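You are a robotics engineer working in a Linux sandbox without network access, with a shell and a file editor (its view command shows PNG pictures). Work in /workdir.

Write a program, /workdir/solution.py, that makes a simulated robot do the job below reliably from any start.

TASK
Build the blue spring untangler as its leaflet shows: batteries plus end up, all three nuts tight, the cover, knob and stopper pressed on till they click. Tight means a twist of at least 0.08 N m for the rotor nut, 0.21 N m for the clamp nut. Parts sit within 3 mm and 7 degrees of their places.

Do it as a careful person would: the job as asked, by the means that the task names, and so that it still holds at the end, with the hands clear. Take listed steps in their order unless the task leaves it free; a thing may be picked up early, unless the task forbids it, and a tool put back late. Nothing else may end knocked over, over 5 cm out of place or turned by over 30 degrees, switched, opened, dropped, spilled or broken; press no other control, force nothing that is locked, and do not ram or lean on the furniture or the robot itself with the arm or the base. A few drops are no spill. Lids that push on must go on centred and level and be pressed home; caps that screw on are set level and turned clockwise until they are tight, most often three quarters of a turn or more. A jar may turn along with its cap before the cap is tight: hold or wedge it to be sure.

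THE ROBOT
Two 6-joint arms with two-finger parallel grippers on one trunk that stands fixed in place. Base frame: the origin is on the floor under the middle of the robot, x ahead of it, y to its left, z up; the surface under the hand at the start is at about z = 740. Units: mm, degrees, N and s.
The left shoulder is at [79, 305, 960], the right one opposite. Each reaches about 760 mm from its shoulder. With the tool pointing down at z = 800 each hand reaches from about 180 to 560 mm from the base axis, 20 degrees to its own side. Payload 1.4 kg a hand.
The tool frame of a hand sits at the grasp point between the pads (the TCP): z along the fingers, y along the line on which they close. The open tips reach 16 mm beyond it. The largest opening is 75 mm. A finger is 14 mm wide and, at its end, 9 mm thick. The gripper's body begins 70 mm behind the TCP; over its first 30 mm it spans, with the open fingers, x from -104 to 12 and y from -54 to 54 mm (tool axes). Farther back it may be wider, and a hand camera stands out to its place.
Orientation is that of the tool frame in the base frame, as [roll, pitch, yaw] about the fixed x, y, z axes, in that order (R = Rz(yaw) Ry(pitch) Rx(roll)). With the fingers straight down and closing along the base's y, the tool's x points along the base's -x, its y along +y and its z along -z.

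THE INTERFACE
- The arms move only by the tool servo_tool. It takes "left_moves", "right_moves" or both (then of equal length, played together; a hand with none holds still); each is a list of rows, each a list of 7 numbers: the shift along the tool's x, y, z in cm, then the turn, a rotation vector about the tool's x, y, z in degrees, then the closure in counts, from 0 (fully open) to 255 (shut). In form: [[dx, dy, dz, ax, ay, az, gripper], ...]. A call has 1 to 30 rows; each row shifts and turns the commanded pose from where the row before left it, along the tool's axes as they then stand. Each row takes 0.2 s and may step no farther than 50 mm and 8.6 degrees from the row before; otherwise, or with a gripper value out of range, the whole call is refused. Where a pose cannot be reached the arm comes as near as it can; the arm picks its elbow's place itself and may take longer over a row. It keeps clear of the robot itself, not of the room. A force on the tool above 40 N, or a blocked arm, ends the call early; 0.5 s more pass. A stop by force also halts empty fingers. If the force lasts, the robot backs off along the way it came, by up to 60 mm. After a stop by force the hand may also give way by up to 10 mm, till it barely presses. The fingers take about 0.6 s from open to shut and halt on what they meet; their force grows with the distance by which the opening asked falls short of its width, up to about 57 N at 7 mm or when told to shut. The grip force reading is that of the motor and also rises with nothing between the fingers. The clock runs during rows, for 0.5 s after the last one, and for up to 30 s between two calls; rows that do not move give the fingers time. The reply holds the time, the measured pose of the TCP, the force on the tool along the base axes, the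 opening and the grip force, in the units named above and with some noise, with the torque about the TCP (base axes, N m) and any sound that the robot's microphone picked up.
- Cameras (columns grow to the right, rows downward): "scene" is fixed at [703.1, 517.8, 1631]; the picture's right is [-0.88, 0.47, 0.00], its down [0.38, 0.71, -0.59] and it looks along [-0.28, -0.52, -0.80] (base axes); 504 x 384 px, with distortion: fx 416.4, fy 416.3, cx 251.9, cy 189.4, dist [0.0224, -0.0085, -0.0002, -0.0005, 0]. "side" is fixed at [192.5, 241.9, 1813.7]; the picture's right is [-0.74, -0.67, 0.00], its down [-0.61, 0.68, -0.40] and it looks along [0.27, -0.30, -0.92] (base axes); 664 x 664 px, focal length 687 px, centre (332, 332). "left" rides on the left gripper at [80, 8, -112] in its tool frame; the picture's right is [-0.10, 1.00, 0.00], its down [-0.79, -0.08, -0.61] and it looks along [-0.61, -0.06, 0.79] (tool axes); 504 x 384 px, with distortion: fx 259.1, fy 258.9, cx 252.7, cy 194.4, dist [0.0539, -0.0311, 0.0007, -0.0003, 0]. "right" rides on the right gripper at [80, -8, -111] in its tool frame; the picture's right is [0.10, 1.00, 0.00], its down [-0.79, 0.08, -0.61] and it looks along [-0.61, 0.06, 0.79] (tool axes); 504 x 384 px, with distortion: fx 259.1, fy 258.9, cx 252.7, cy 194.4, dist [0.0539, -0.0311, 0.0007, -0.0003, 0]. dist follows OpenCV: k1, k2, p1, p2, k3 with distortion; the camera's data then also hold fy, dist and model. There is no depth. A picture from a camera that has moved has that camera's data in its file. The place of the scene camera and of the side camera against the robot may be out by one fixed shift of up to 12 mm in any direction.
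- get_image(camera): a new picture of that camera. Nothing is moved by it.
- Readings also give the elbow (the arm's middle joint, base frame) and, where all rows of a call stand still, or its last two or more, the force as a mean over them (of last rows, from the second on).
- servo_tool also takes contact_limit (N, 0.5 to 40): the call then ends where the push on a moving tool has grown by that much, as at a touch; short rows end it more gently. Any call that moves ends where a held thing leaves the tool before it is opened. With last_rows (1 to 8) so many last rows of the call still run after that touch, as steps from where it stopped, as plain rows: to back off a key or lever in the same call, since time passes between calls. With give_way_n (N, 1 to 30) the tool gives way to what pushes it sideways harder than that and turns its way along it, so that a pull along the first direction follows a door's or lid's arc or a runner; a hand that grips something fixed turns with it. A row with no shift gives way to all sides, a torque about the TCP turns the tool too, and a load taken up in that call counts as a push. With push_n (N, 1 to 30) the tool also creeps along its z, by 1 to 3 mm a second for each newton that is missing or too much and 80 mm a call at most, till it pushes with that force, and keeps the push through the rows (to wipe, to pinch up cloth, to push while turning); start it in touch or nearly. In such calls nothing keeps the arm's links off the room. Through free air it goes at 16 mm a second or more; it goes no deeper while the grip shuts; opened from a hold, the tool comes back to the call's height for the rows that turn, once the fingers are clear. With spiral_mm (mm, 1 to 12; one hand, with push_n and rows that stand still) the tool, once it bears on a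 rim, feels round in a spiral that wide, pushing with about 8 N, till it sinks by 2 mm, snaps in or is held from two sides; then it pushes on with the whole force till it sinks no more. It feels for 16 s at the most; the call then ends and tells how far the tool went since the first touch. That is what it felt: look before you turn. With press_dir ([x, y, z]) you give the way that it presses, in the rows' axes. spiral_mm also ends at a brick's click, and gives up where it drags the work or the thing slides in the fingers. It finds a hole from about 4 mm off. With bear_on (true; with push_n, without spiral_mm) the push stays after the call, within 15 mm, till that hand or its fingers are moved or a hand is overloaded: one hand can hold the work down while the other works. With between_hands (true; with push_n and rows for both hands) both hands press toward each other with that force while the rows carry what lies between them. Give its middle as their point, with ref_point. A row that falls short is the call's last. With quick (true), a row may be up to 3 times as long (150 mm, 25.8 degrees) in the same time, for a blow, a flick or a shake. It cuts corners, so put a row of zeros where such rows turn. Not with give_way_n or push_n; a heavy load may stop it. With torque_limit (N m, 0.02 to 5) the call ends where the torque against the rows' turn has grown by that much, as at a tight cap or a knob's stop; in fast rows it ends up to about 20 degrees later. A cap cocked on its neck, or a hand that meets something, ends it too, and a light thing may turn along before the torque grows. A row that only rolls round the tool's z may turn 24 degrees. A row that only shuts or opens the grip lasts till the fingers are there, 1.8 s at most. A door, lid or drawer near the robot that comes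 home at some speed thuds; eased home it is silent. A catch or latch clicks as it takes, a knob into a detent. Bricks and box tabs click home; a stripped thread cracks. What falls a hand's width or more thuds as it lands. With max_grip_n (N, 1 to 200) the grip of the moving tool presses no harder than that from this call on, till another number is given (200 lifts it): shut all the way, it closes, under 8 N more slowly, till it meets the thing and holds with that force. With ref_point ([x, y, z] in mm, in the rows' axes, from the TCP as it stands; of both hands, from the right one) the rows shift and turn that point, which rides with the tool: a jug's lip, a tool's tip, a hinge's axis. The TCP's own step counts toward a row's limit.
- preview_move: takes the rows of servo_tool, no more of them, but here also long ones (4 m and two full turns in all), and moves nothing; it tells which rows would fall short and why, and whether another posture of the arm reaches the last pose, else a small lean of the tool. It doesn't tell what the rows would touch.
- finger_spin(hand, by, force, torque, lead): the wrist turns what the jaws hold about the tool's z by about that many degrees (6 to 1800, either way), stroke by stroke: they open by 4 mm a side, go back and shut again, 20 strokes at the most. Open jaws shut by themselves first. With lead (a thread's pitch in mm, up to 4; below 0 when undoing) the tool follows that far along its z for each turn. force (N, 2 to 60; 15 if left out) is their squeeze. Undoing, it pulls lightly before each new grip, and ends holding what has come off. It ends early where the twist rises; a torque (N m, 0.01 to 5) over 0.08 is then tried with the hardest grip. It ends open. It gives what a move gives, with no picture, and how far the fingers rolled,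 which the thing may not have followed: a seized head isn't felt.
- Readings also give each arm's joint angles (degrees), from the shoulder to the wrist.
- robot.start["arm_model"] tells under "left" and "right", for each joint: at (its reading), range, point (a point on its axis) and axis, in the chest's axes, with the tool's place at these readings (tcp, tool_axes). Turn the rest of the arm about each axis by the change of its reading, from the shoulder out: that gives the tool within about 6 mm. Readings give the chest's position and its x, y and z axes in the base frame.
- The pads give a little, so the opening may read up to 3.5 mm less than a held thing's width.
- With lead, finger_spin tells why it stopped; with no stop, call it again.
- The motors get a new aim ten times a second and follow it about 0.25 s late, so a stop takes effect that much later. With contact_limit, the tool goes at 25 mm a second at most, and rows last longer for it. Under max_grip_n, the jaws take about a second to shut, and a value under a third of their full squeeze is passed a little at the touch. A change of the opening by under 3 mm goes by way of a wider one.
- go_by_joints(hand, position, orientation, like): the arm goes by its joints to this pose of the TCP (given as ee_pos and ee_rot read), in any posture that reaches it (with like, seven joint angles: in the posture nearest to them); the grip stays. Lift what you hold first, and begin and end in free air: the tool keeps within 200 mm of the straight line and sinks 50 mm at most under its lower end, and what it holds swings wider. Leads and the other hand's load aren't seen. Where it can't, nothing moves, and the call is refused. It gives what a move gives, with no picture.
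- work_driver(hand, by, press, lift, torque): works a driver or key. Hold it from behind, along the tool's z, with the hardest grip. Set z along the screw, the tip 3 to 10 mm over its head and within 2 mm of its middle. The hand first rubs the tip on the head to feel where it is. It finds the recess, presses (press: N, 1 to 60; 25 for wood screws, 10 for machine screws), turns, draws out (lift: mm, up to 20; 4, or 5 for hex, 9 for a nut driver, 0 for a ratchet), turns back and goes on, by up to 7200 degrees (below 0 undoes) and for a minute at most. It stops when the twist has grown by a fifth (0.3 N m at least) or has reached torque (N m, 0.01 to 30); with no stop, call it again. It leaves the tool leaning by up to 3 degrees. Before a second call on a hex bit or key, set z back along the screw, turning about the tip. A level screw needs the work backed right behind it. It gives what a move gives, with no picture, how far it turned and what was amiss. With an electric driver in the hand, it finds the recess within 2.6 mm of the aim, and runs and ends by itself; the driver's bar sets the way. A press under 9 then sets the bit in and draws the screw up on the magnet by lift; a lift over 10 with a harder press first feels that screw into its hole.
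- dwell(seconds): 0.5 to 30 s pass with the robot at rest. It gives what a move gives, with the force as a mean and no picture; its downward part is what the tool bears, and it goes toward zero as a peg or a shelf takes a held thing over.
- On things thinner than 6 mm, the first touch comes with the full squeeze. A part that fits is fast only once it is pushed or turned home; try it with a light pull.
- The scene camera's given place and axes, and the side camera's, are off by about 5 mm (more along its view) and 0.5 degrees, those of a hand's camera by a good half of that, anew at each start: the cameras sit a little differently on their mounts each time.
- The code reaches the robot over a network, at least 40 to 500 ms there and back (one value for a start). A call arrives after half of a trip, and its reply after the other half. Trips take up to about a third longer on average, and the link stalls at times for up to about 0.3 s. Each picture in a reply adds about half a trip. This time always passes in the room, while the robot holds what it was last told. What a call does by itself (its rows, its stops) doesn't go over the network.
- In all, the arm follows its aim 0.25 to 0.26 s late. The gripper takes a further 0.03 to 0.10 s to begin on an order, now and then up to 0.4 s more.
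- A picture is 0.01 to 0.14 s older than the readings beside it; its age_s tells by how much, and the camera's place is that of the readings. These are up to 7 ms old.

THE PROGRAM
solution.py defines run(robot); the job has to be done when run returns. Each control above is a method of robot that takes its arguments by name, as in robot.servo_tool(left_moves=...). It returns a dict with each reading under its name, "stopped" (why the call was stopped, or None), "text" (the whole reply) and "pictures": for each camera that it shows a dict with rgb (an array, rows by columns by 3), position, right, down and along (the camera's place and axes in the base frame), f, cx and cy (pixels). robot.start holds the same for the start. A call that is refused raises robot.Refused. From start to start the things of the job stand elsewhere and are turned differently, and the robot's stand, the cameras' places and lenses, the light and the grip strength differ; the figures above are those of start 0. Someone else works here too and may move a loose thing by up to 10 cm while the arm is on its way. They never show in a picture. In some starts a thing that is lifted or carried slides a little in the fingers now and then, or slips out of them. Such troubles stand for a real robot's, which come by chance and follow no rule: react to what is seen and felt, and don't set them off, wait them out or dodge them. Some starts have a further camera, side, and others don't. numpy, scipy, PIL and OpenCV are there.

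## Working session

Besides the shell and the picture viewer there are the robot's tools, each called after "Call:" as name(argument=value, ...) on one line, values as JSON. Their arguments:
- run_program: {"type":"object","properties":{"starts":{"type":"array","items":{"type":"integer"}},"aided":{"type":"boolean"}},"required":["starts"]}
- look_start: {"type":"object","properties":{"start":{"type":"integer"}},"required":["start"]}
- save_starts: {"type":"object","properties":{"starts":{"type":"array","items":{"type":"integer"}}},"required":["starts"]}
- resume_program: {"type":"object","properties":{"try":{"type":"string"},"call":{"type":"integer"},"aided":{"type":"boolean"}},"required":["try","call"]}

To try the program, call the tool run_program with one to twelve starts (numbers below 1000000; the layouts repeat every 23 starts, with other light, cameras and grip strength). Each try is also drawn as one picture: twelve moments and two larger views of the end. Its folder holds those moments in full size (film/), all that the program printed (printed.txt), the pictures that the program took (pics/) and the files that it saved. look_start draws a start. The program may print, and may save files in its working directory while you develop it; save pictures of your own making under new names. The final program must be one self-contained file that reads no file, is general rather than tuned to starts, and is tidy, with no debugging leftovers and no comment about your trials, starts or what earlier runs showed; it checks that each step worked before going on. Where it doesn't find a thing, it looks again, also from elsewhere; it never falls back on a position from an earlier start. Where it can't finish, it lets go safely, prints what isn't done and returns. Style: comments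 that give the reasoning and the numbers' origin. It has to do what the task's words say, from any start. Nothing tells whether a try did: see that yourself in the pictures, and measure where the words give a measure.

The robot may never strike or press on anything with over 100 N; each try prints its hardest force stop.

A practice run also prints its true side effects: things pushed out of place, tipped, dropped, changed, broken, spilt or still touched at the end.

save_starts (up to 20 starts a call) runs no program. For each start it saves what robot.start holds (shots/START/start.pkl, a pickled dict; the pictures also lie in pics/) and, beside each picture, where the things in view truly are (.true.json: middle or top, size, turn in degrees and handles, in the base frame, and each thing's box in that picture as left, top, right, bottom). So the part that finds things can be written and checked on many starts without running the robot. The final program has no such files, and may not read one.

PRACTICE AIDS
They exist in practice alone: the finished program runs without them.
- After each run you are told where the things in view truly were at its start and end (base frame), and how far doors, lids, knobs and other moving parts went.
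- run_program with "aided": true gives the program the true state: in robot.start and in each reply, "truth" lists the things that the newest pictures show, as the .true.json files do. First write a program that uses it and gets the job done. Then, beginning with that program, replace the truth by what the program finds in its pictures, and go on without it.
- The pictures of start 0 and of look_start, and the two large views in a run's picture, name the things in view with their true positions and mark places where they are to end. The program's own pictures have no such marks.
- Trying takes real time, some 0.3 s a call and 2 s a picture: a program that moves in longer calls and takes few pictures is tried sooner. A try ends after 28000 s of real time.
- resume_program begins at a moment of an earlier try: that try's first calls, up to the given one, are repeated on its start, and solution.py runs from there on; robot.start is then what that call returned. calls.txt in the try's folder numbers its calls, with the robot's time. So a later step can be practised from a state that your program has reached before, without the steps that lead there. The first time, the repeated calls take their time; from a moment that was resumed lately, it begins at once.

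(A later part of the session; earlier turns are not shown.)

```bash
cd /workdir && cat src/5_*.py
```

```text
# ---------------------------------------------------------------- what goes where

class Step:
    """One part's place. depth: how far it goes down from where it first could catch on something.

    on: the step whose part carries this one. click: it is pressed home. pitch and torque: it is screwed down.
    beside: it comes down this far beside its seat (along x), where it would graze a taller part.
    part is what has been let go in the seat; a nut is then run down, and then made tight.
    """

    def __init__(self, kind, x, y, z, depth, on=None, click=False, pitch=0.0, torque=0.0, beside=0.0):
        self.kind, self.seat, self.depth, self.beside = kind, shift(x, y, z), depth, beside
        self.on, self.click, self.pitch, self.torque = on, click, pitch, torque
        self.part, self.down, self.tight = None, not pitch, not pitch

    def done(self):
        return bool(self.part and self.part.fitted and self.down)

    def has(self, part):
        """Whether the part is in this seat, rightly or not."""
        return part.kind is self.kind and norm((part.T - self.seat)[:3, 3] * [1, 1, 0.4]) < 10


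def leaflet_steps():
    """In the leaflet's order; of two like parts the farther goes first, so that the nearer doesn't hide its place."""
    rotor, plate = Step(ROTOR, 0, 0, HOUSING + 9.9, 8.9), Step(PLATE, 0, 0, HOUSING + 59.6, 26.4)
    hopper = Step(HOPPER, 0, 0, HOUSING + 60.7, 7.8, plate)
    return [*[Step(CELL, CELLS[0] + x, CELLS[1], DECK, 32.7) for x in (16, -16)],
            Step(DIAL, *KNOB, 29, 8.9, click=True), Step(COVER, *CELLS, 35.6, 7.1, click=True),
            Step(SPACER, 0, 0, HOUSING, 18.8), rotor, Step(ROTOR_NUT, 0, 0, HOUSING + 18.8, 12.1, pitch=1, torque=0.08),
            *[Step(PEG, 0, y, HOUSING + 18.8, 6.9, rotor) for y in (SOCKET, -SOCKET)],
            Step(BIN, CUP, 0, DECK, 4.8), Step(DRUM, 0, 0, HOUSING, 18.8), Step(SLIDE, CHUTE, 0, HOUSING, 7.3, beside=-4), plate,
            *[Step(CLAMP_NUT, 0, y, HOUSING + 68.5, 17.5, pitch=1.25, torque=0.21) for y in (POST, -POST)],
            hopper, Step(STOPPER, 0, 0, HOUSING + 96.7, 6, hopper, click=True)]


class Part:
    """A part as last seen; T is its pose in the frame of the untangler's base."""

    def __init__(self, kind, T):
        self.kind, self.T, self.fitted = kind, T, False

    def points(self):
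        return move(self.T, self.kind.points)

    def middle(self):
        return move(self.T, self.kind.middle)

    def gap(self, other):
        return cKDTree(self.points()).query(other.points())[0].min()

    def poses(self):
        """Either end of a lying peg may become its top."""
        return [self.T] + [self.T @ up(PEG.height) @ OVER] * (self.kind is PEG and lean(self.T) > 10)


# ---------------------------------------------------------------- grips
# A grip is a heading about the part's z and an angle about the line on which the fingers close (0: from
# straight above). The steps are finer near the steepest angles at which the hand still clears the table.

ANGLES = np.r_[-180:-50:10, -50:-30:4, -30:40:5, 40:66:3, 70:80:5, 80:180:10]
RISE = 45.0  # a hand comes straight down this far: more than the deepest seat and the tallest part above a grip


def holds(kind, angle, rest):
    """Tool poses on a part at this angle, the longest hold first, and what each costs.

    The tips stay above the kind's floor, and 2 mm over the table that the part lies on in the pose rest;
    for a part as thin as a peg they brush it.
    Of like holds, the one in the middle of the fingertip keeps the rest of the hand farthest off.
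    """
    R = Ry(-angle) @ DOWN
    x, z = np.meshgrid(np.arange(-18, 18.1), np.arange(kind.zone[0] - 15, kind.zone[1] + 15))
    at = np.c_[x.ravel(), np.zeros(x.size), z.ravel()]
    tips = at[:, None] + move(R, [(7, 0, 16), (-7, 0, 16)])
    low = 0.2 if kind.radius < 5 else 2
    at = at[(move(rest, tips)[..., 2].min(1) >= low) & ((tips[..., 2].min(1) >= kind.floor) | (abs(angle) > 35 and lean(rest) > 10))]
    on_pad = (np.linspace(*kind.zone, 12)[:, None] * [0, 0, 1] - at[:, None]) @ R[:3, :3]
    inside = np.minimum(7 - np.abs(on_pad[..., 0]), np.minimum(16 - on_pad[..., 2], on_pad[..., 2] + 6))
    hold = np.clip(inside / 4, 0, 1).mean(1) * np.ptp(kind.zone)
    order = np.argsort(0.05 * norm(on_pad.mean(1) - [0, 0, 10]) - hold)[:(hold > 1.5).sum()]
    G = np.tile(R, (len(order), 1, 1))
    G[:, :3, 3] = at[order]
    return G, 6 / np.maximum(hold[order], 1)


class Grips:
    """Every grip that a part offers as it lies: the fingers must close nearly level.

    G is the tool's pose on the held part and reach its pose before the fingers close. They differ only for
    the makeshift grips, which are drawn at random: off centre, with the tips alone, or askew so that the
    closing fingers turn the part into line.
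    """

    known = {}

    def __init__(self, kind, T, makeshift=False):
        rest, rows, rng = kind.resting(pose(T[:3, :3], 0)), [], np.random.default_rng(0)
        for heading, width in kind.widths.items():
            if abs((rest @ Rz(heading))[2, 1]) > 0.08 + 0.05 * (kind is SLIDE):
                continue
            for k in np.flatnonzero((rest @ Rz(heading) @ Ry(-ANGLES))[:, 2, 2] > 0.15):
                over = Rz(heading) @ shift(-math.copysign(kind.wall, ANGLES[k]) * (heading % 180 > 0), 0, 0)
                key = kind.name, k, tuple(np.round((rest @ over)[2] * [10, 10, 10, 1]))
                    self.known[key] = holds(kind, ANGLES[k], rest @ over)
                if len(self.known[key][1]):
                    rows.append((over, heading * 100 + k, width, *self.known[key]))
        grips = [(over @ G[0],) * 2 + (key, width, width, cost[0]) for over, key, width, G, cost in rows]
        for _ in range(4000 * makeshift * bool(rows)):
            over, _, width, G, cost = rows[rng.integers(len(rows))]
            i, (along, yaw, roll) = int(len(cost) * rng.random() ** 2), rng.uniform(-1, 1, 3)
            held = over @ shift(along * kind.flat, 0, 0) @ G[i]
            yaw *= 5 if len(kind.widths) > 6 and lean(T) < 10 else 30
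            roll *= 20 * (kind.radius < 15) * rng.integers(2)
            pivot = pose(np.c_[np.cross(held[:3, 1], rest[2, :3]), held[:3, 1], rest[2, :3]], move(held, [0, 0, 9]))
            skew = pivot @ Rz(yaw) @ Rx(roll) @ np.linalg.inv(pivot)
            askew = math.radians(math.hypot(yaw * (abs(yaw) > 5 or len(kind.widths) <= 6), roll))
            grips.append((held, skew @ held, 0, width, (width + 18 * math.sin(askew)) / math.cos(askew),
                          2 + cost[i] + 12 * askew + along ** 2))
        grips = grips or [(np.eye(4), np.eye(4), 0, 0, 0, np.inf)]
        self.G, self.reach, self.key, self.width, self.span, self.cost = (np.array(c) for c in zip(*grips))

    def only(self, rows):
        other = copy.copy(self)
        other.__dict__ = {name: column[rows] for name, column in vars(self).items()}
        return other


class Site:
    """What each grip G costs an arm with the part at each of the poses; the way is checked only when asked.

    Pairs of a pose and a grip with the same key put the hand in the same place.
    """

    def __init__(self, arm, kind, poses, G, widths, obstacles, keys=None):
        self.arm, self.kind, self.poses = arm, kind, np.reshape(poses, (-1, 4, 4))
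        self.obstacles = obstacles[cKDTree(self.poses[:, :3, 3]).query(obstacles, distance_upper_bound=240)[0] < 240]
        shape = len(self.poses), len(G)
        _, first, slot = np.unique(np.arange(np.prod(shape)) if keys is None else keys, True, True)
        self.pose, grip = np.unravel_index(first, shape)
        self.slot, self.width, self.tools = slot.reshape(shape), widths[grip], self.poses[self.pose] @ G[grip]
        height = self.tools[:, 2]
        body = (height[:, :3] @ HAND_CORNERS.T).min(1) + height[:, 3]
        tips = 16 * height[:, 2] - np.abs(height[:, 0]) * 7 - np.abs(height[:, 1]) * (self.width / 2 + 12) + height[:, 3]
        self.opening, self.lowest = np.full(len(first), np.nan), np.minimum(body, tips)
        self.cost = np.where((body < TABLE + 3) | (tips < TABLE - 0.5), np.inf, crowding((body - TABLE) / 3))
        # at 10 degrees of tilt a push straight down puts no moment on the soft wrist
        self.cost += ((np.degrees(np.arcsin(-height[:, 0])) - 10) / 30) ** 2
        k = np.flatnonzero(np.isfinite(self.cost))
        self.cost[k] += np.maximum(*(strain(arm.joints(up(z) @ self.tools[k])) for z in (0, RISE)))

    def check(self, k):
        """Choose the opening that leaves most room on the way straight down, and add the cost of what it leaves."""
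        to_tool, width = inv(self.tools[k]), self.width[k]
        way = np.array([0, 9, 22, RISE])[:, None, None] * [0, 0, 1]
        own = (move(self.poses[self.pose[k]], self.kind.points) - way).reshape(-1, 3)
        best, self.opening[k] = 0, 0
        if width < 69 and hand_gap(move(to_tool, own), width + 4, width + 4) > 0.2:
            P = (self.obstacles[self.obstacles[:, 2] > self.lowest[k] - 8] - way).reshape(-1, 3)
            P = move(to_tool, P[P[:, 2] > self.lowest[k] - 8])
            for play in (8, 5, 3, 2):
                opening = min(width + 2 * play, 74)
                room = min(hand_gap(P, width, opening), play)
                if room > best:
                    best, self.opening[k] = room, opening
                if room >= play - 1 or room + play < 2.5:
                    break
        self.cost[k] += crowding(best) if best > 0.5 else np.inf

    def cheapest(self, extra, count=1):
        """The grips that cost least here, with what each costs besides."""
        while True:
            total = self.cost[self.slot[0]] + extra
            rows = [k for k in np.argsort(total)[:count] if total[k] < 60]
            fresh = [k for k in self.slot[0, rows] if np.isnan(self.opening[k])]
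            if not fresh:
                return rows, total[rows]
            for k in fresh:
                self.check(k)


def crowding(room):
    """Cost of passing this close (mm); the hand's place is good to about 1.5 mm."""
    return (np.maximum(5.5 - room, 0) / 1.5) ** 2 + 10 * np.maximum(1.8 - room, 0) ** 2


class Carry:
    """The cheapest way for one arm to take a part from one site to another; cost is infinite if there is none."""

    def __init__(self, grips, start, end, worst, extra=0.0):
        self.cost, self.arm = np.inf, start.arm
        while True:
            total = grips.cost + start.cost[start.slot] + end.cost[end.slot] + extra
            k, grip = np.unravel_index(np.argmin(total), total.shape)
            a, b = start.slot[0, grip], end.slot[k, grip]
            if not total[k, grip] < worst:
                return
            if np.isnan(start.opening[a]):
                start.check(a)
            elif np.isnan(end.opening[b]):
                end.check(b)
            else:
                break
        self.cost, self.G, self.reach, self.width = total[k, grip], grips.G[grip], grips.reach[grip], grips.width[grip]
        self.start, self.end, self.opening, self.release = start.poses[0], end.poses[k], start.opening[a], end.opening[b]


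def symmetries(kind):
    return np.arange(0, 360, 360 // kind.fold if kind.fold else 10)


class Bench:
    """Everything on the table, and the search for ways to move the parts about on it.

    All is kept in the frame of the untangler's base. That is loose; room is where this frame lay at first.
    """

    HULL, STORES, SHEET, ROBOT = BASE.points(3.5), FURNITURE.points(7), LEAFLET.points(9), SLAB.points(12)
    DIRECT = 9  # a dearer carry is worth setting the part down on the way

    def __init__(self, belief, arms):
        self.belief, self.arms, self.parts, self.steps = belief, arms, [], leaflet_steps()
        self.room, self.leaflet, self.failed = np.eye(4), LEAFLET_PLACE, []

    def world(self, T):
        return self.belief.base() @ T

    def rebase(self, before):
        """The base has left the pose before; what is not fixed to it has stayed where it was."""
        back = inv(self.belief.base()) @ before
        self.room, self.leaflet = back @ self.room, back @ self.leaflet
        for part in self.parts:
            part.T = part.T if part.fitted else back @ part.T

    def missing(self):
        kinds = [step.kind for step in self.steps]
        return [kind for kind in dict.fromkeys(kinds) if kinds.count(kind) > sum(part.kind is kind for part in self.parts)]

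    def obstacles(self, *without, parts=None, hull=HULL):
        clouds = [hull, move(self.room, self.STORES), move(self.leaflet @ shift(-3, 0, 0), self.SHEET)]
        clouds += [part.points() for part in (self.parts if parts is None else parts) if part not in without]
        return np.vstack([move(self.belief.base(), np.vstack(clouds)), self.ROBOT])

    def seat(self, step):
        """A seat that another part provides goes with that part as it was seen to lie, level."""
        if not step.on or not step.on.part:
            return step.seat
        T = step.on.part.T
        yaw = wrap(bearing(T[:, 0]), 180) if step.on.kind.fold else 0
        return shift(*T[:2, 3], 0) @ Rz(yaw) @ step.seat

    def wariness(self, tools):
        """Tool poses like those at which something went wrong cost more."""
        return sum(6 * np.exp(-norm((tools - tool)[:, :3].reshape(-1, 12) * ([3, 3, 3, 0.05] * 3))) for tool in self.failed)

    def wary(self, sites):
        for site in sites:
            site.cost += self.wariness(site.tools)
        return sites

    def sites(self, part, T, grips, obstacles):
        """For each arm, the site where the part is taken up."""
        return self.wary([Site(arm, part.kind, self.world(T), grips.reach, grips.span, obstacles) for arm in self.arms])

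    def ends(self, kind, T, grips, obstacles, turns):
        keys = (turns[:, None] * 100 + grips.key) % 36000
        return self.wary([Site(arm, kind, self.world(T) @ Rz(turns), grips.G, grips.width, obstacles, keys) for arm in self.arms])

    @staticmethod
    def carry(grips, starts, ends, worst):
        best = None
        for start, end in zip(starts, ends):
            way = Carry(grips, start, end, worst)
            if way.cost < worst:
                best, worst = way, way.cost
        return best

    def taking(self, part, obstacles):
        """What it costs at best to take the part up where it lies."""
        grips = Grips(part.kind, part.T)
        return min(min(site.cheapest(grips.cost)[1], default=np.inf) for site in self.sites(part, part.T, grips, obstacles))

    def spots(self, part, obstacles):
        """Free places on the table: the easiest, and the easiest for the left arm, the right, and both."""
        x, y = np.meshgrid(np.arange(BENCH[0] + 30, 120, 12), np.arange(BENCH[2] + 50, BENCH[3] - 50, 12))
        grid = move(self.room, np.c_[x.ravel(), y.ravel(), np.zeros(x.size)])
        room = cKDTree(obstacles[:, :2]).query(move(self.belief.base(), grid)[:, :2])[0] - part.kind.radius
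        reach = np.array([norm(move(self.belief.base(), grid)[:, :2] - shoulder(arm.side)[:2]) for arm in self.arms])
        cost = (np.maximum(45 - room, 0) / 10) ** 2 + np.where((room < 12) | (norm(grid - part.T[:3, 3]) < 5), np.inf, 0)
        found = []
        for distance in (reach.min(0), *reach, reach.max(0)):
            k = np.argmin(cost + ((distance - 390) / 60) ** 2)
            if np.isfinite(cost[k]):
                found.append(shift(*grid[k]))
                cost[norm(grid - grid[k]) < 40] = np.inf
        return found

    def pedestal(self, part):
        """The top of the closed battery cover: from there a small part can be taken with the hand nearly level,
        which on the table its camera forbids, and only so does a hand from afar get between the posts."""
        free = part.kind.radius < 25 and lean(part.T) < 10 and norm(part.T[:2, 3] - CELLS) > 20
        return [shift(-5, 8, COVER.height) @ step.seat for step in self.steps if free and step.kind is COVER and step.part]

    def detour(self, part, T, seat, obstacles, worst):
        """The first carry of the best way that stands the part on a free spot and goes on from there to the seat."""
        kind, best, stands = part.kind, None, [np.eye(4)]
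        grips, standing = Grips(kind, T), Grips(kind, np.eye(4))
        starts, seats = self.sites(part, T, grips, obstacles), self.ends(kind, seat, standing, obstacles, symmetries(kind))
        if lean(T) > 10:
            # the hand can't tilt through quite a right angle, but a part let go leaning by 7 degrees stands up
            stands.append(kind.resting(twist(np.r_[0, 0, 0, unit(np.cross(T[2, :3], [0, 0, 1])) * math.radians(7)])))
        for spot in self.spots(part, obstacles) + self.pedestal(part):
            there = self.sites(Part(kind, spot), spot, standing, obstacles) if kind.fold == 0 else None
            for stand in stands:
                turns = symmetries(kind) if lean(stand) < 1 else np.array([0])
                for yaw in (0,) if len(turns) > 6 else range(0, 360 // len(turns), 20):
                    then = spot @ Rz(yaw)
                    onward = self.carry(standing, there or self.sites(Part(kind, then), then, standing, obstacles),
                                        seats, worst - 1)
                    first = onward and self.carry(grips, starts, self.ends(kind, then @ stand, grips, obstacles, turns),
                                                  worst - onward.cost)
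                    if first:
                        best, worst = first, first.cost + onward.cost
            if worst < 7:
                break
        return best

    def aside(self, part, obstacles, *keep_free):
        """A carry to an easy spot by whatever grip is to be had; the part stays lying as it lies.

        One that lies on its side is laid so that the hand can come at it from both ends.
        """
        best, worst, spots = None, 60, self.spots(part, np.vstack([obstacles, *keep_free]))
        for T in part.poses() if spots else ():
            rest, grips = part.kind.resting(pose(T[:3, :3], 0)), Grips(part.kind, T, makeshift=True)
            poses = np.array([self.world(spot) @ Rz(yaw) @ rest for spot in spots for yaw in range(0, 360, 15)])
            for k, start in enumerate(self.sites(part, T, grips, obstacles)):
                few = grips.only(start.cheapest(grips.cost, 8)[0])
                if len(few.G):
                    out = unit(poses[:, :2, 3] - shoulder(start.arm.side)[:2])
                    way = Carry(few, self.sites(part, T, few, obstacles)[k],
                                Site(start.arm, part.kind, poses, few.G, few.width, obstacles), worst,
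                                4 * ((poses[:, :2, 2] * out).sum(1)[:, None] - 0.4 * (lean(rest) > 10)) ** 2)
                    if way.cost < worst:
                        best, worst = way, way.cost
        return best

    def burden(self, part):
        """A loose part that stands on this one or hangs over it."""
        mine = part.points()
        for other in self.parts:
            if other is not part and not other.fitted and norm(other.T[:2, 3] - part.T[:2, 3]) < 100:
                gap = other.points()[::2, None] - mine[::2]
                if np.any((norm(gap[..., :2]) < 2.5) & (gap[..., 2] > 0)) and other.middle()[2] > part.middle()[2] + 6:
                    return other
        return None

    def plan(self, part, step):
        """The next carry on the way to this step: the part to carry, the carry, and whether it ends in the seat."""
        kind, obstacles, seat, above = part.kind, self.obstacles(part), self.seat(step), self.burden(part)
        if above:
            return above, self.aside(above, self.obstacles(above)), False
        ways = []
        for T in part.poses():
            grips = Grips(kind, T)
            direct = self.carry(grips, self.sites(part, T, grips, obstacles),
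                                self.ends(kind, seat, grips, obstacles, symmetries(kind)), 45)
            if direct and direct.cost < self.DIRECT:
                return part, direct, True
            first = self.detour(part, T, seat, obstacles, direct.cost - 3 if direct else 45)
            ways += [(first.cost, part, first, False)] if first else [(direct.cost, part, direct, True)] if direct else []
        if not ways or self.taking(part, obstacles) > 14:
            # it is hard to get at: a makeshift grip may do better, above all once a neighbour is out of the way
            for other in [part] + [other for other in self.parts if other is not part and not other.fitted and part.gap(other) < 60]:
                freed = self.aside(part, self.obstacles(part, other))
                way = freed and (freed if other is part else self.aside(other, self.obstacles(other)))
                ways += [(freed.cost + 4 + (other is not part) * (2 + way.cost / 2), other, way, False)] if way else []
        return min(ways, key=lambda way: way[0], default=(0, part, None, False))[1:]

    def swing(self, step):
        """For turning a nut: the arm, the grip, the opening, and the headings of a stroke, clockwise."""
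        seat, obstacles, grips, best = self.seat(step), self.obstacles(step.part), Grips(step.kind, np.eye(4)), (np.inf,)
        grips, turns = grips.only(grips.key < 100), np.arange(0, 360, 5)
        for arm in self.arms:
            site, = self.wary([Site(arm, step.kind, self.world(seat) @ Rz(turns), grips.G, grips.width, obstacles)])
            for span in (120, 90, 70, 60, 50, 40, 30):
                while True:
                    windows = site.slot[(np.arange(72)[:, None] + np.arange(span // 5 + 1)) % 72]
                    total = site.cost[windows].max(1) + grips.cost + 300 / span  # short strokes take time
                    first, grip = np.unravel_index(np.argmin(total), total.shape)
                    fresh = [k for k in windows[first, :, grip] if np.isnan(site.opening[k])]
                    if not fresh or not total[first, grip] < best[0]:
                        break
                    site.check(fresh[len(fresh) // 2])
                if total[first, grip] < best[0]:
                    best = (total[first, grip], arm, grips.G[grip], site.opening[windows[first, :, grip]].min(),
                            turns[first] + np.linspace(span, 0, 1 + math.ceil(span / 7.6)))
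        if best[0] == np.inf:
            raise Setback(f'no way to turn the {step.kind.name}')
        return best[1:]

    def shut_in(self):
        """A loose part between the base and the leaflet, where the posts keep every hand from it."""
        for part in self.parts:
            if not part.fitted and part.T[0, 3] > 40 and abs(part.T[1, 3]) < 120 and not any(step.has(part) for step in self.steps):
                if self.taking(part, self.obstacles(parts=[other for other in self.parts if other.fitted])) > 11:
                    return part
        return None

    def slide(self, part):
        """The best shift of the base to free such a part, the space that it sweeps, and the parts that stand in that.

        It ends 38 mm from where it stood at first, toward the robot, which keeps it within 5 cm of its place.
        """
        plans = []
        for heading in range(130, 211, 20):
            way = move(self.room @ Rz(heading), [38, 0, 0]) * [1, 1, 0]
            swept = np.vstack([self.HULL + way / 2, self.HULL + way])
            near = cKDTree(swept[:, :2])
            hit = [other for other in self.parts if not other.fitted and other is not part and near.query(other.points()[:, :2])[0].min() < 10]
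            plans.append((self.taking(part, self.obstacles(parts=[], hull=self.HULL + way)) + 5 * len(hit), way, swept, hit))
        return min(plans, key=lambda plan: plan[0])[1:]

    def hauling(self, way):
        """The carry that takes the base by its handle along this way."""
        grips, rest = Grips(HANDLE, np.eye(4)), self.HULL[(np.abs(self.HULL - HANDLE_PLACE[:3, 3]).max(1) > 29) | (self.HULL[:, 2] < DECK + 1)]
        starts = self.sites(Part(HANDLE, HANDLE_PLACE), HANDLE_PLACE, grips, self.obstacles(hull=rest))
        ends = self.ends(HANDLE, shift(*way) @ HANDLE_PLACE, grips, self.obstacles(hull=rest + way), np.array([0]))
        return self.carry(grips, starts, ends, 45)

    def hemmed_in(self):
        """A loose part that would be much harder to take once the steps before its own are done."""
        built, loose = [], [part for part in self.parts if not part.fitted]
        for step in self.steps:
            for part in loose if not step.part else ():
                if part.kind is step.kind and norm(part.T[:2, 3]) < 200:
                    if self.taking(part, self.obstacles(parts=built)) > self.taking(part, self.obstacles(part)) + 5:
                        return part
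            built.append(step.part or Part(step.kind, step.seat))
        return None
```

```bash
cd /workdir && cat src/6_*.py
```

```text
# ---------------------------------------------------------------- looking and getting about

MARGIN = 30.0  # kept in free air, where an arm trails its aim and sags by up to a centimetre


def union(meshes):
    return sum(meshes[1:], meshes[0])


class Workshop(Bench):
    """The bench with the two arms: pictures that correct the belief, and ways through the air.

    focus is the part that the belief follows; holder is the arm that has it, if any. fallen lists the kinds of
    which one has been dropped: only such a part is ever taken to lie upside down.
    """

    LEVEL = pose([[0, 0, 1], [1, 0, 0], [0, 1, 0]], 0)  # a hand's camera hangs upside down

    def __init__(self, robot):
        belief = Belief('base', 'part', *[(hand, what) for hand in ('left', 'right') for what in ('offsets', 'mount', 'play')])
        super().__init__(belief, [Arm(robot, belief, hand) for hand in ('left', 'right')])
        self.robot, self.focus, self.holder, self.offset = robot, None, None, np.eye(4)
        self.surveyed, self.base_seen, self.in_sight, self.fallen = False, False, False, []

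    def other(self, arm):
        return self.arms[arm is self.arms[0]]

    def attend(self, part, mm, degrees):
        """Follow a part that rests somewhere, known this well along and about the base's axes."""
        middle = shift(*part.middle())
        self.focus, self.holder, self.offset = part, None, inv(middle) @ part.T
        turns = part.kind.fold or lean(part.T) % 170 > 10
        self.belief.reset('part', middle, spread(mm, degrees * np.array([1, 1, 1 if turns else 0.01])))

    def anchor(self, q=None):
        return (self.holder.tool(q) if self.holder else self.belief['base']) @ self.belief['part'] @ self.offset

    def placed(self):
        """The pose of the part in focus in the base's frame, brought up to date."""
        self.focus.T = inv(self.belief.base()) @ self.anchor().T
        return self.focus.T

    def built(self):
        return union([BASE] + [part.kind.mesh.at(part.T) for part in self.parts if part.fitted and part is not self.focus])

    def loose(self, *without):
        if self.focus:
            self.placed()
        return [part.kind.mesh.at(self.world(part.T)) for part in self.parts
                if part not in without and (not part.fitted or part is self.focus)]

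    def observe(self, view, mesh, anchor, others, least=0.5):
        """Fit a mesh, whose pose anchor() estimates, among the other meshes; learn from the fit if it is good."""
        def predict():
            return view.arm.camera(view.q).inv() @ anchor()

        expected, scene = predict().T, Scene(union(others).at(inv(view.arm.camera(view.q).T)))
        doubt = self.belief.doubt(predict()) + spread(0.25, 0.15)
        corners = mesh.V[::1 + len(mesh.V) // 12]
        moved = [view.pixel(move(expected @ twist(x), corners)) for x in np.vstack([np.zeros(6), np.linalg.cholesky(doubt).T])]
        pixels = np.median(norm(norm(np.array(moved[1:]) - moved[0]).T))
        starts = [expected]
        if pixels > 4:
            reach = int(min(3 * pixels, 80))
            starts += [best_shift(view, mesh, Rz(roll) @ expected, reach, scene) for roll in ((-4, 0, 4) if pixels > 12 else (0,))]
        sigmas = (4, 3, 2, 1.5, 1, 0.7) if pixels > 4 else (3, 2, 1.2, 0.7) if pixels > 1.8 else (2, 1.4, 1, 0.7)
        step = 3.0 if len(mesh.V) > 600 else 2.0
        fit = max((Fit(view, mesh, expected, doubt, scene, start, sigmas, step) for start in starts), key=lambda fit: fit.proof)
        fit.good = fit.share >= least and fit.count >= 20
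        if fit.good:
            self.belief.learn(predict, fit, doubt)
            view.T = view.arm.camera(view.q).T
        return fit

    def see_base(self, view):
        """Where the base does not fit, it may have slid; that is believed only if it then fits much better."""
        def observe(least):
            return self.observe(view, self.built(), lambda: self.belief['base'], others, least)

        before, others = self.belief.base(), self.loose() + [arm.mesh() for arm in self.arms]
        fit = observe(0.45 if self.surveyed else 0.5)
        if self.surveyed and not fit.good and fit.count > 200:
            known = self.belief.P.copy()
            self.belief.blur('base', spread((6, 6, 0), (0, 0, 3)))
            fit = observe(max(fit.share + 0.12, 0.5))
            self.belief.P = self.belief.P if fit.good else known
        if self.surveyed:
            self.rebase(before)
        return fit

    def see_focus(self, view, least=0.55):
        others = self.loose(self.focus) + [self.built().at(self.belief.base())] + [arm.mesh() for arm in self.arms]
        fit = self.observe(view, self.focus.kind.mesh, self.anchor, others, least)
        self.placed()
        return fit

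    def see_fingers(self, view):
        arm = view.arm
        return self.observe(view, fingers(arm.width), arm.tool, [PALM.at(arm.tool().T)])

    def look(self, arm, least=0.55):
        """A picture of the part in focus; whether that was where it should be, or had only slid in the fingers."""
        view = arm.view()
        self.base_seen = self.see_base(view).good
        fit = self.see_focus(view, least)
        if self.holder and fit.count >= 20 and fit.proof < 0.55:
            self.belief.blur('part', spread((4, 0.2, 4), (0.5, 6, 0.5)))
            fit = self.see_focus(view)
        self.in_sight = fit.count >= 20
        return fit.good

    def cargo(self, arm, q):
        """Points of the arm at the reading q, with what it holds."""
        if arm is not self.holder:
            return arm.points(q)
        return np.vstack([arm.points(q), move(self.anchor(q).T, self.focus.kind.points[::4])])

    def clearance(self, arm, *postures):
        """A function of the arm's reading: its distance from the room, and from the other arm in those postures.

        The other arm counts 35 mm larger, since the robot keeps a distance of its own. While a part is missing,
        it might stand anywhere.
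        """
        floor = TABLE + max((kind.height for kind in self.missing()), default=0)
        room = cKDTree(self.obstacles(self.focus if self.holder else None))
        mates = [cKDTree(self.cargo(self.other(arm), q)) for q in postures if np.isfinite(q).all()]

        def gap(q):
            P = self.cargo(arm, q)
            return min([P[:, 2].min() - floor, room.query(P, distance_upper_bound=70)[0].min()]
                       + [mate.query(P, distance_upper_bound=105)[0].min() - 35 for mate in mates])

        return gap

    def way_up(self, arm, q, margin=MARGIN):
        """Readings from q straight up until the hand is that far from all things, or else to where it is farthest."""
        gap, T = self.clearance(arm), arm.tool(q).T
        way, gaps = [q], [gap(q)]
        for higher in arm.joints(np.array([up(z) @ T for z in range(10, 200, 10)])):
            if gaps[-1] >= margin or np.isinf(strain(higher)):
                break
            way.append(higher)
            gaps.append(gap(higher))
        return way[:1 + np.argmax(gaps + 0.3 * np.arange(len(gaps)))]

    def route(self, arm, start, goal, margin, tries=0):
        """Postures through which to go, as low as keeps the margin, and the share of the margin that they keep.

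        Where an end has less room than that, the way need only gain room as it leaves it. If no plain way
        will do, the corners of the best are shaken at random, so many times.
        """
        def raised(q, level):
            while forward(arm.side, q)[2, 3] < level and q[1] > -40:
                q = np.minimum(q + [0, -2, 0, 2, 0, 0], np.maximum(HIGHEST - 5, q))
            return q

        def better(best, via):
            corners, kept = [start, *via, goal], 1
            for a, b in zip(corners, corners[1:]):
                for q in np.linspace(a, b, 2 + int((np.abs(b - a) / [1.5, 1.5, 2.5, 4, 4, 8]).max()))[1:]:
                    kept = min(kept, gap(q) / min(margin, *(at_ends + 2 * np.abs(q - ends).max(1))))
                    if kept <= best[0]:
                        return best
            return kept, via

        gap, ends, best = self.clearance(arm, self.other(arm).q), np.array([start, goal]), (-np.inf, [])
        at_ends, rng = np.array([np.clip(gap(q), 3, margin) * 0.9 for q in ends]), np.random.default_rng(0)
        tucked = [np.array([q[0], -5, 105, 55, q[4] / 2, q[5]]) for q in ends]
        for middle in ([], tucked):
            for level in (0, 830, 880, 930, 980, 1040):
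                best = best if best[0] >= 1 else better(best, [raised(start, level), *middle, raised(goal, level)])
        for _ in range(tries):
            if best[0] < 0.9:
                via = best[1] + rng.normal(0, 9, (len(best[1]), 6)) * (rng.random((len(best[1]), 1)) < 0.5)
                best = better(best, list(via)) if np.isfinite(strain(via)).all() else best
        return best[0], [q for before, q in zip([start] + best[1], best[1]) if min(norm(q - before), norm(q - goal)) > 0.1]

    def travel(self, arm, goal, then=None, margin=MARGIN, within=None):
        """Go to the reading goal, first straight up out of any tight place, and with a pause at each corner.

        The other arm makes room if it is in the way, there or at the reading then.
        """
        if not np.isfinite(goal).all():
            raise Setback('out of reach')
        mate, out = self.other(arm), self.way_up(arm, arm.q, margin)
        near = cKDTree(mate.points())
        crowded = min(near.query(self.cargo(arm, q))[0].min() for q in (goal, goal if then is None else then)) < 60
        kept, via = (0, []) if crowded else self.route(arm, out[-1], goal, margin)
        if kept < 0.9:
            if mate is not self.holder:
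                self.park(mate)
            kept, via = self.route(arm, out[-1], goal, margin, 300)
        if kept < 0.6:
            self.failed.append(arm.tool(goal if then is None else then).T)
            raise Setback('no free way')
        way = arm.shaken([q + arm.sag for q in out], [0] + [1.4] * len(out))[1:]
        way += [q for corner in out[1:][-1:] + via for q in (corner, corner)]
        pace = 0.75 if arm is self.holder else 1.0
        if within:
            arm.settle(goal, within, way, pace)
        else:
            arm.send(way + [goal, goal], pace)

    def come_over(self, arm, T, height=RISE):
        """Go to at least this height over the tool pose T, and higher until there is room all round; returns how high."""
        if not np.isfinite(arm.joints(up(height) @ T)).all():
            raise Setback('out of reach')
        way = self.way_up(arm, arm.joints(up(height) @ T))
        self.travel(arm, way[-1], arm.joints(T), within=4)
        return height + 10 * (len(way) - 1)

    def withdraw(self, arm):
        """Straight up, until there is room all round, or as far as the arm reaches."""
        way = arm.joints(np.array([up(z) @ arm.tool().T for z in np.linspace(0, RISE, 9)]))
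        way = [arm.q] + list(way[np.isfinite(way).all(1)][1:])
        way += self.way_up(arm, way[-1])[1:]
        arm.settle(way[-1], 5, arm.shaken(way[1:], [1.4] * (len(way) - 2)))

    @staticmethod
    def parking(arm):
        return np.array([45 * arm.side, -10, 100, 60, 0, 0])

    def park(self, arm):
        goal = self.parking(arm)
        if np.abs(arm.q - goal).max() > 5:
            out = self.way_up(arm, arm.q)
            via = out[-1:] + self.route(arm, out[-1], goal, MARGIN, 300)[1]
            arm.send(arm.shaken(out, [1.4] * len(out))[1:] + [q for corner in via for q in (corner, corner)] + [goal])

    def vantage(self, arm, points, elevations, distances, unlike=(), postures=(), margin=MARGIN, worst=np.inf):
        """The cost and the reading of the best place from which to see the points (world).

        It should look along none of the directions unlike, and keep clear of the other arm in those postures.
        The points are put 22 degrees off the camera's axis, in the middle of what the fingers leave free.
        """
        target = points.mean(0)
        azimuth, elevation, distance, roll = (x.ravel() for x in np.meshgrid(
            bearing(target - shoulder(arm.side)) + np.arange(-120, 121, 15), elevations, distances, (-45, -20, 0, 20, 45)))
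        sight = Rz(azimuth) @ Ry(elevation)
        cameras = sight @ self.LEVEL @ Rz(roll) @ Rx(-22)
        cameras[:, :3, 3] = target - distance[:, None] * sight[:, :3, 0]
        tools = cameras @ inv(arm.lens)
        q = arm.joints(tools)
        cost = strain(q) + (distance / 120) ** 2 + np.abs(elevation - elevations[0]) / 15 + self.wariness(tools)
        cost += np.nan_to_num(np.abs(q - arm.q)).sum(1) / 200
        for direction in unlike:
            cost += 5 * (sight[:, :3, 0] @ unit(direction)) ** 4
        for x in postures:
            cost[cKDTree(self.cargo(self.other(arm), x)).query(tools[:, :3, 3])[0] < margin + 50] = np.inf
        gap, best = self.clearance(arm, *postures), (worst, None)
        things = union([self.built().at(self.belief.base())] + self.loose(self.focus) + [self.other(arm).mesh(x) for x in postures[:1]])
        for k in np.argsort(cost)[:250]:
            if cost[k] >= best[0]:
                break
            room = gap(q[k])
            if room >= margin:
                P = move(inv(cameras[k]), points)
                hidden = np.mean((1 - Scene(things.at(inv(cameras[k]))).cast(P)[1]) * P[:, 2] > 3)
                total = cost[k] + 8 * hidden + max(1 - (room - margin) / 15, 0)
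                best = (total, q[k]) if total < best[0] else best
        return best

    def spot_base(self, picture):
        """The base's pose from a fixed camera, or None: the largest patches of its blue, then the shape's edges."""
        view, fits = View(picture), []
        hue, saturation, _ = cv2.split(cv2.cvtColor(view.rgb, cv2.COLOR_RGB2HSV))
        blue = cv2.morphologyEx(((hue > 95) & (hue < 112) & (saturation > 70)).astype(np.uint8), cv2.MORPH_OPEN, np.ones((5, 5)))
        _, _, stats, centres = cv2.connectedComponentsWithStats(blue)
        mesh = self.built()
        for k in 1 + np.argsort(-stats[1:, 4])[:2]:
            for yaw in (0, -10, 10, -20, 20, -30, 30):
                middle = view.on_plane(centres[k], TABLE + 30)[0]
                T = inv(view.T) @ shift(*middle[:2], TABLE) @ Rz(yaw) @ shift(33, -28, 0)
                fits.append(Fit(view, mesh, T, spread((30, 30, 5), (0.5, 0.5, 8)), None,
                                best_shift(view, mesh, T, 12), (2, 1.2, 1, 0.7), 2.0))
        fit = max(fits, key=lambda fit: fit.proof, default=None)
        if fit and fit.share > 0.52:
            T = view.T @ fit.T
            return shift(*T[:2, 3], TABLE) @ Rz(bearing(T[:, 0]))
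        return None

    def find_base(self):
        """To within 15 mm, which is how well the fixed cameras' places are known; if need be with the arms drawn back."""
        pictures = self.robot.start['pictures']
        T = self.spot_base(pictures['scene'])
        for arm in self.arms if T is None else ():
            arm.send([np.array([arm.q[0], -10, 100, 60, 0, 0]), self.parking(arm)])
        for camera in ('scene', 'side'):
            if T is None and camera in pictures:
                T = self.spot_base(self.robot.get_image(camera=camera)['pictures'][camera])
        if T is None:
            raise Hopeless('the base is not to be seen')
        self.belief.reset('base', T, spread((15, 15, 0), (0, 0, 2)))

    def calibrate(self, arm, prepare):
        """Pictures of the base from several sides, and of the fingers at several openings, tell the arm's errors.

        Until the first of them the hand may be 40 mm off, so it keeps well away.
        """
        points, sights, good = move(self.belief.base(), BASE.points(40)), [], []
        for opening, elevations in zip((75, 20, 48, 75, 30, 75, 60), ((55,), (35,), (60,), (40,)) * 2):
            margin = MARGIN if good else 65
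            arm.opening = opening
            q = self.vantage(arm, points, elevations + (45,), (270, 330, 400), sights, margin=margin)[1]
            self.travel(arm, q, margin=margin)
            view = arm.view()
            self.see_fingers(view)
            good += [prepare(view)] if self.see_base(view).good else []
            sights.append(points.mean(0) - view.T[:3, 3])
            if len(good) == 4:
                return good[1:]
        raise Setback(f'the {arm.hand} camera does not make out the base')
```

```bash
cd /workdir && cat src/7_*.py
```

```text
# ---------------------------------------------------------------- finding the parts

def ramp(x, none, full):
    return np.clip((x - none) / (full - none), 0, 1)


def colours(rgb, grey, table):
    """How well each pixel fits each of the kit's colours, from 0 to 1; the masks show grey fingers and the table.

    Logarithms of red and blue over green don't change with the light. Hues and least strengths are those
    measured on the parts; wood has hue -45 and strength 0.3. Where the table shines it is as grey as a part,
    so a grey part must also stand out from the table round it.
    """
    def split(picture):
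        log = np.log(picture + np.float32(10))
        return log[..., ::2] - log[..., 1:2], log.mean(2)

    bare = np.where(table[..., None], rgb, np.median(rgb[table], 0).astype(np.uint8))[::4, ::4]
    tint, light = split(cv2.GaussianBlur(rgb.astype(np.float32), (0, 0), 0.7))
    usual_tint, usual_light = split(cv2.resize(cv2.medianBlur(bare.copy(), 37), rgb.shape[1::-1]))
    light, odd, tint = light - usual_light, norm(tint - usual_tint), tint - np.median(tint[grey], 0)
    hue, strength = np.degrees(np.arctan2(tint[..., 1], tint[..., 0])), norm(tint)
    paint = {name: ramp(np.abs(wrap(hue - middle)), 1.6 * wide, wide) * ramp(strength, 0.6 * least, least)
             for name, middle, wide, least in (('red', -6, 17, 0.6), ('green', -142, 25, 0.4), ('yellow', -74, 13, 0.7),
                                               ('purple', 63, 25, 0.35), ('wood', -48, 25, 0.18))}
    steel = ramp(strength, 0.3, 0.2) * ramp(tint[..., 0] - tint[..., 1], 0.3, 0.15) * ramp(np.hypot(light / 0.35, odd / 0.17), 0.5, 1)
    return dict(paint, steel=steel, dark=steel * ramp(light, 0.3, 0), light=steel * ramp(light, -0.2, 0.2))


def headings(kind, rest, step):
    """The turns about the vertical that give a part in this rest another look."""
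    if lean(rest) % 170 > 10:
        return range(0, 180 if kind is PEG else 360, step)
    return range(0, 360 // kind.fold, step) if kind.fold else [0]


class Finder(Workshop):
    """Finds parts by their colour and outline in one picture, and proves them by their edges in several.

    A part seen clearly scores over 0.7 and one in poor light over 0.55; shadows, sheen and parts taken for
    other parts mostly stay under 0.55. So a middling score counts only once no better has turned up.
    """

    GRID = np.dstack(np.meshgrid(np.arange(*AREA[:2], 2.0), np.arange(*AREA[2:], 2.0), [15.0]))
    SURE, LIKELY, WORTH_A_LOOK = 0.66, 0.53, 0.42

    def grid(self):
        return move(self.room, self.GRID)

    def prepare(self, view):
        """Give a picture what the finder needs: the camera's place in the base's frame, and the colours."""
        view.place, to_camera = inv(self.belief.base()) @ view.T, inv(view.T)
        view.hidden = view.outline(union([arm.mesh() for arm in self.arms] + [SLAB]).at(to_camera), 4)
        grey = view.outline(fingers(view.arm.width).at(to_camera @ view.arm.tool().T)) > 0
        P = move(inv(view.place), self.grid())
        view.grid = view.pixel(P)
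        view.near = (P[..., 2] > 50) & (norm(P) < 520) & view.free(view.grid.reshape(-1, 2)).reshape(P.shape[:2])
        table = np.zeros_like(view.hidden)
        table[tuple(view.grid[view.near].astype(int).T[::-1])] = 1
        table = cv2.dilate(table, np.ones((5, 5))) > view.outline(union([BASE, LEAFLET.at(self.leaflet)]).at(inv(view.place)))
        view.paint = colours(view.rgb, grey, table | (table.sum() < 100))
        return view

    def stage(self, views):
        """Note in each picture what is known to stand in it, and mark the pixels where that might pass for a part.

        The base's blue and the tray pass for none (0), the plate only for light ones (1), the rest for any (2).
        """
        meshes = [BASE, FURNITURE.at(self.room), LEAFLET.at(self.leaflet)] + [part.kind.mesh.at(part.T) for part in self.parts]
        marks = [2 * (BASE.tone < 1), 2 * (FURNITURE.V[FURNITURE.F, 0].max(1) > TRAY[1]), 2]
        marks += [2 - (part.kind is PLATE) for part in self.parts]
        scenery, marks = union(meshes), np.concatenate([np.full(len(mesh.F), mark) for mesh, mark in zip(meshes, marks)])
        for view in views:
            seen = scenery.at(inv(view.place))
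            view.scene, view.marks = Scene(seen), 2 * view.hidden + view.outline(seen, 2, marks)

    @staticmethod
    def unexplained(view, kind):
        """The paint of this kind's colour, where nothing that is known accounts for it."""
        return np.float32(np.where(view.marks > (kind.colour not in ('light', 'steel')), 0.15, view.paint[kind.colour]))

    def find_leaflet(self, views):
        """Its foot is where wood gives way to paper; it stands within 25 mm and 5 degrees of its usual place."""
        poses = np.array([LEAFLET_PLACE @ shift(x, 0, 0) @ Rz(yaw) for x in range(-26, 27, 2) for yaw in np.arange(-5, 5.1, 0.5)])
        foot, score = np.arange(-180, 181, 8.0)[:, None] * [0, 1, 0, 0] + [0, 0, 0, 1], np.zeros(len(poses))
        for view in views:
            before, on = (view.pixel(np.einsum('nij,kj->nki', inv(view.place) @ poses, foot + offset)[..., :3])
                          for offset in ([-3, 0, 0, 0], [1.2, 0, 3, 0]))
            free = view.free(on.reshape(-1, 2)).reshape(len(poses), -1).all(0)
            score += ((sample(view.paint['wood'], before) * sample(view.paint['light'], on))[:, free]).sum(1)
        self.leaflet = poses[np.argmax(score)]

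    def patches(self, view, kind):
        """Unexplained patches of the kind's colour and about its size: how promising each is, and its cell of the grid."""
        flat, size = sample(self.unexplained(view, kind), view.grid), (kind.radius + kind.height / 2) / 6
        blob = (cv2.GaussianBlur(flat, (0, 0), size) - cv2.GaussianBlur(flat, (0, 0), 2.2 * size)) * view.near
        peaks = np.argwhere((blob > 0.12) & (blob == cv2.dilate(blob, np.ones((int(3 * size) | 1,) * 2))))
        far = norm(self.GRID[tuple(peaks.T)] - move(inv(self.room), view.place[:3, 3]))
        return sorted(zip(blob[tuple(peaks.T)] - far / 1500, map(tuple, peaks)))[-4:]

    @staticmethod
    def match(view, paint, kind, rest, pixel, floor):
        """How well the outline of a part that lies so fits the paint near this pixel, and its pose where it does best."""
        def lying(pixel):
            ray = view.rays(pixel)[0] @ view.place[:3, :3].T
            at = view.place[:3, 3] + ray * (floor + move(rest, kind.middle)[2] - view.place[2, 3]) / min(ray[2], -0.1)
            return shift(*at[:2], floor) @ rest

        mask = view.outline(kind.mesh.at(inv(view.place) @ lying(pixel)), values=2 - kind.painted(rest))
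        u, v, w, h = cv2.boundingRect(mask)
        if min(w, h) < 3 or not (mask == 1).any():
            return 0, rest
        mask, reach = np.pad(mask[v:v + h, u:u + w], 3), 4 + max(w, h) // 3
        inside, ring = mask == 1, cv2.dilate(mask, np.ones((7, 7))) * (mask == 0) > 0
        window = cv2.getRectSubPix(paint, (w + 6 + 2 * reach, h + 6 + 2 * reach), (u + (w - 1) / 2, v + (h - 1) / 2))
        score = cv2.matchTemplate(window, np.float32(inside / inside.sum() - 0.8 * ring / ring.sum()), cv2.TM_CCORR)
        _, best, _, offset = cv2.minMaxLoc(score)
        return best, lying(pixel + offset - reach)

    @staticmethod
    def showing(view, part):
        """The share of the part's painted faces that is in sight, and how much of that has the right colour."""
        kind, T = part.kind, inv(view.place) @ part.T
        P = move(T, kind.middle + (kind.points[::1 + len(kind.points) // 80] - kind.middle) * 0.85)
        if P[:, 2].min() < 30 or norm(P[0]) > 520:
            return 0, 0
        face, far = Scene(kind.mesh.at(T)).cast(P)
        painted = (face >= 0) & kind.painted(part.T)[face]
        clear = painted & view.free(view.pixel(P)) & (view.scene.cast(P)[1] > far - 0.01)
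        return (clear.sum() / painted.sum(), sample(view.paint[kind.colour], view.pixel(P[clear])[None]).mean()) if clear.any() else (0, 0)

    def verify(self, kind, T, views, reach=0):
        """Move a part to where its edges fit all these views best; with reach (px), from farther off.

        Returns the evidence, which grows with the edges found and so tells like poses apart, the score, and the part.
        """
        belief, middle, seen = Belief('part', 'camera'), shift(*move(T, kind.middle)), []
        tilt = 5 if kind in self.fallen else 0.7
        belief.reset('part', middle, spread((5, 5, 4 if len(views) > 1 else 1), (tilt, tilt, 8)))

        def predict():
            return belief['camera'].inv() @ belief['part'] @ (inv(middle) @ T)

        for view in views:
            belief.reset('camera', view.place, spread(1.5, 0.35))
            expected, doubt = predict().T, belief.doubt(predict())
            start = best_shift(view, kind.mesh, expected, reach, view.scene) if reach else None
            fit = Fit(view, kind.mesh, expected, doubt, view.scene, start, step=2.0)
            seen.append((fit.proof * min(self.showing(view, Part(kind, view.place @ fit.T))[1] + 0.4, 1), fit.count))
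            if fit.share > 0.5:
                belief.learn(predict, fit, doubt)
        score, count = np.array(seen).T
        # standing is by far the likeliest way to lie
        return ((score - 0.45 - 0.06 * (lean(T) > 10) - 0.06 * (lean(T) > 150)) @ count, score @ count ** 0.5 / (np.sum(count ** 0.5) + 1),
                Part(kind, belief.value['part'] @ inv(middle) @ T))

    def prove(self, kind, view, cell, views):
        """The score and the pose of a part of this kind at this cell of a view, by it and the three nearest other views."""
        def best(trials, count):
            return sorted(trials, key=lambda trial: -trial[0])[:count]

        paint, P = self.unexplained(view, kind), move(inv(view.place) @ self.room, self.GRID[cell])
        floor = max(move(view.place, P * min(view.scene.cast(P[None])[1][0], 2))[2], 0)
        matches = [max((self.match(view, paint, kind, Rz(yaw) @ rest, view.grid[cell], floor) for yaw in headings(kind, rest, 30)),
                       key=lambda match: match[0]) for rest in (kind.rests if kind in self.fallen else kind.usual)]
        least = max(0.25, max(score for score, _ in matches) - 0.2)
        trials = [self.verify(kind, T, [view], 6) for score, T in matches if score > least and floor < HOUSING + 30]
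        trials = [trial for trial in best(trials, 2) if trial[1] > 0.35]
        if not trials:
            return 0, None
        for _, _, part in list(trials):
            middle = shift(*part.middle())
            trials += [self.verify(kind, middle @ Rz(yaw) @ inv(middle) @ part.T, [view])
                       for yaw in headings(kind, part.T, 18 if lean(part.T) % 170 < 10 else 180)[1:]]
        part = best(trials, 1)[0][2]
        others = [other for other in sorted(views, key=lambda other: norm(other.place[:3, 3] - part.middle()))
                  if other is not view and self.showing(other, part)[0] > 0.7][:3]
        return best([self.verify(kind, part.T, [view] + others, 5) for _, _, part in best(trials, 4)], 1)[0][1:]

    def ground(self, part):
        """Set the part down exactly on what is under it, if it rests nearly so; whether it could be there at all."""
        kind, others = part.kind, [other for other in self.parts if other is not part]
        clouds = [self.HULL, move(self.room, self.STORES)] + [other.points() for other in others]
        clouds = [P[norm(P[:, :2] - part.middle()[:2]) < 70] for P in clouds]
        rest = max(kind.rests, key=lambda rest: rest[2, :3] @ part.T[2, :3])
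        turn = part.T[:3, :3] @ rest[:3, :3].T
        if lean(turn) < 4:
            low, footprint = part.points()[:, 2].min(), cKDTree(part.points()[:, :2])
            tops = [P[footprint.query(P[:, :2])[0] < 1.5, 2].max(initial=0) for P in clouds]
            floor = max([0] + [top for top in tops if top < low + 5])
            if floor > low - 6:
                part.T = shift(*part.middle()[:2], floor) @ Rz(bearing(turn[:, 0])) @ rest
        inner, P = move(part.T, kind.middle + (kind.points - kind.middle) * 0.7), np.vstack(clouds)
        apart = all(norm(other.middle() - part.middle()) > min(kind.radius, 12) for other in others)
        return apart and (not len(P) or np.mean(cKDTree(P).query(inner)[0] < 2) < 0.15)

    def find(self, fresh, views):
        """Add the missing parts that the fresh views show; returns the doubtful ones.

        The plate comes first, since others may stand on it, and then the most promising.
        """
        self.stage(views)
        patches = [(*patch, kind, view) for view in fresh for kind in self.missing() for patch in self.patches(view, kind)]
        doubtful = []
        for _, cell, kind, view in sorted(patches, key=lambda patch: -patch[0] - (patch[2] is PLATE)):
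            if kind in self.missing() and view.marks[tuple(view.grid[cell].astype(int)[::-1])] < 2:
                score, part = self.prove(kind, view, cell, views)
                if score > self.SURE and self.ground(part):
                    self.parts.append(part)
                    self.stage(views)
                elif score > self.WORTH_A_LOOK:
                    doubtful.append((score, part))
        for part in self.parts:
            if not part.fitted:
                self.ground(part)
        return doubtful

    def visit(self, points, elevations, distances, views):
        """A picture of these points (base's frame), from a side that the views don't show, by the arm better placed."""
        points, best = move(self.belief.base(), points), (np.inf, None, None)
        sights = [points.mean(0) - view.T[:3, 3] for view in views]
        for arm in sorted(self.arms, key=lambda arm: norm(points.mean(0) - shoulder(arm.side))):
            cost, q = self.vantage(arm, points, elevations, distances, [x for x in sights if norm(x) < 380], worst=best[0])
            best = best if q is None else (cost, q, arm)
        _, q, arm = best
        if arm is None:
            raise Setback('there is no place to look from')
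        arm.opening = 75
        self.travel(arm, q)
        view = arm.view()
        self.see_base(view)
        return self.prepare(view)

    def accept(self, doubtful, least):
        for score, part in sorted(doubtful, key=lambda trial: -trial[0]):
            if score > least and part.kind in self.missing() and self.ground(part):
                self.parts.append(part)

    def search(self, views, near=None):
        """Look about until no part is missing: closely at doubtful things, else where one is likeliest to be yet.

        That is where little has been seen, and near the place where one went missing. After a while, a part
        may also have been knocked over.
        """
        cells, fresh, doubtful, looked = self.grid()[2::5, 2::5].reshape(-1, 3), views, [], []
        hope = 1.0 * (cKDTree(move(inv(self.belief.base()), self.obstacles(parts=[]))).query(cells)[0] > 14) * (cells[:, 0] < 205)
        hope[(cells[:, 0] > self.leaflet[0, 3]) & (np.abs(cells[:, 1] - self.leaflet[1, 3]) < 200)] = 0
        if near is not None:
            hope = 0.02 * hope + np.exp(-(norm(cells[:, :2] - near[:2]) / 90) ** 2)
        for turn in range(36):
            if turn == (16 if near is None else 4):
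                self.fallen, fresh = self.fallen + self.missing(), views
            doubtful += self.find(fresh, views)
            self.accept(doubtful, max(self.SURE - 0.013 * turn, self.LIKELY))
            if not self.missing():
                return
            for view in fresh:
                P = move(inv(view.place), cells)
                seen = view.near[2::5, 2::5].ravel().copy()
                seen[seen] = view.scene.cast(P[seen])[1] > 0.98
                hope *= 1 - 0.85 * seen * ramp(norm(P), 520, 330)
            score, part = max(((score, part) for score, part in doubtful if part.kind in self.missing() and self.ground(part)
                               and sum(norm(part.middle() - point) < 20 for point in looked) < 2),
                              key=lambda trial: trial[0], default=(0, None))
            if part and (score > self.LIKELY or turn % 3 == 2):
                points, distances = part.points()[::12], (180, 230, 290)
            else:
                heap = cv2.GaussianBlur(hope.reshape(self.GRID[2::5, 2::5].shape[:2]), (0, 0), 4, borderType=cv2.BORDER_CONSTANT)
                close = norm(cells - cells[np.argmax(heap)]) < 75
                points = cells[close][np.argsort(-hope[close])[:60:2]]
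                distances, hope = (250, 310, 370), hope * np.where(close, 0.6, 1)
            looked.append(points.mean(0))
            try:
                fresh = [self.visit(points, (60, 45, 75), distances, views)]
            except Setback:
                fresh = []
            views = views[-13:] + fresh
        raise Hopeless('not to be found: ' + ', '.join(kind.name for kind in self.missing()))

    def inspect(self, part):
        """Find a loose part anew in close pictures from two sides, and any that these show to have left their places."""
        views = []
        for elevations in ((55, 40), (35, 50)):
            views.append(self.visit(part.points()[::12], elevations, (170, 220, 280, 340), views))
        self.stage(views)
        for other in list(self.parts):
            colour = [share for sight, share in (self.showing(view, other) for view in views) if sight > 0.8]
            if other is part or not other.fitted and colour and max(colour) < 0.15:
                self.parts.remove(other)
        self.stage(views)
        again = self.verify(part.kind, part.T, views, 6)[1:]
        self.accept([trial for trial in self.find(views, views) + [again] if norm(trial[1].middle() - part.middle()) < 12],
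                    self.LIKELY)
        if self.missing():
            self.search(views, part.middle())
        return min((other for other in self.parts if other.kind is part.kind and not other.fitted),
                   key=lambda other: norm(other.middle() - part.middle()))

    def survey(self):
        self.find_base()
        views = [view for arm in self.arms for view in self.calibrate(arm, self.prepare)]
        self.find_leaflet(views)
        self.search(views)
        self.surveyed = True
```

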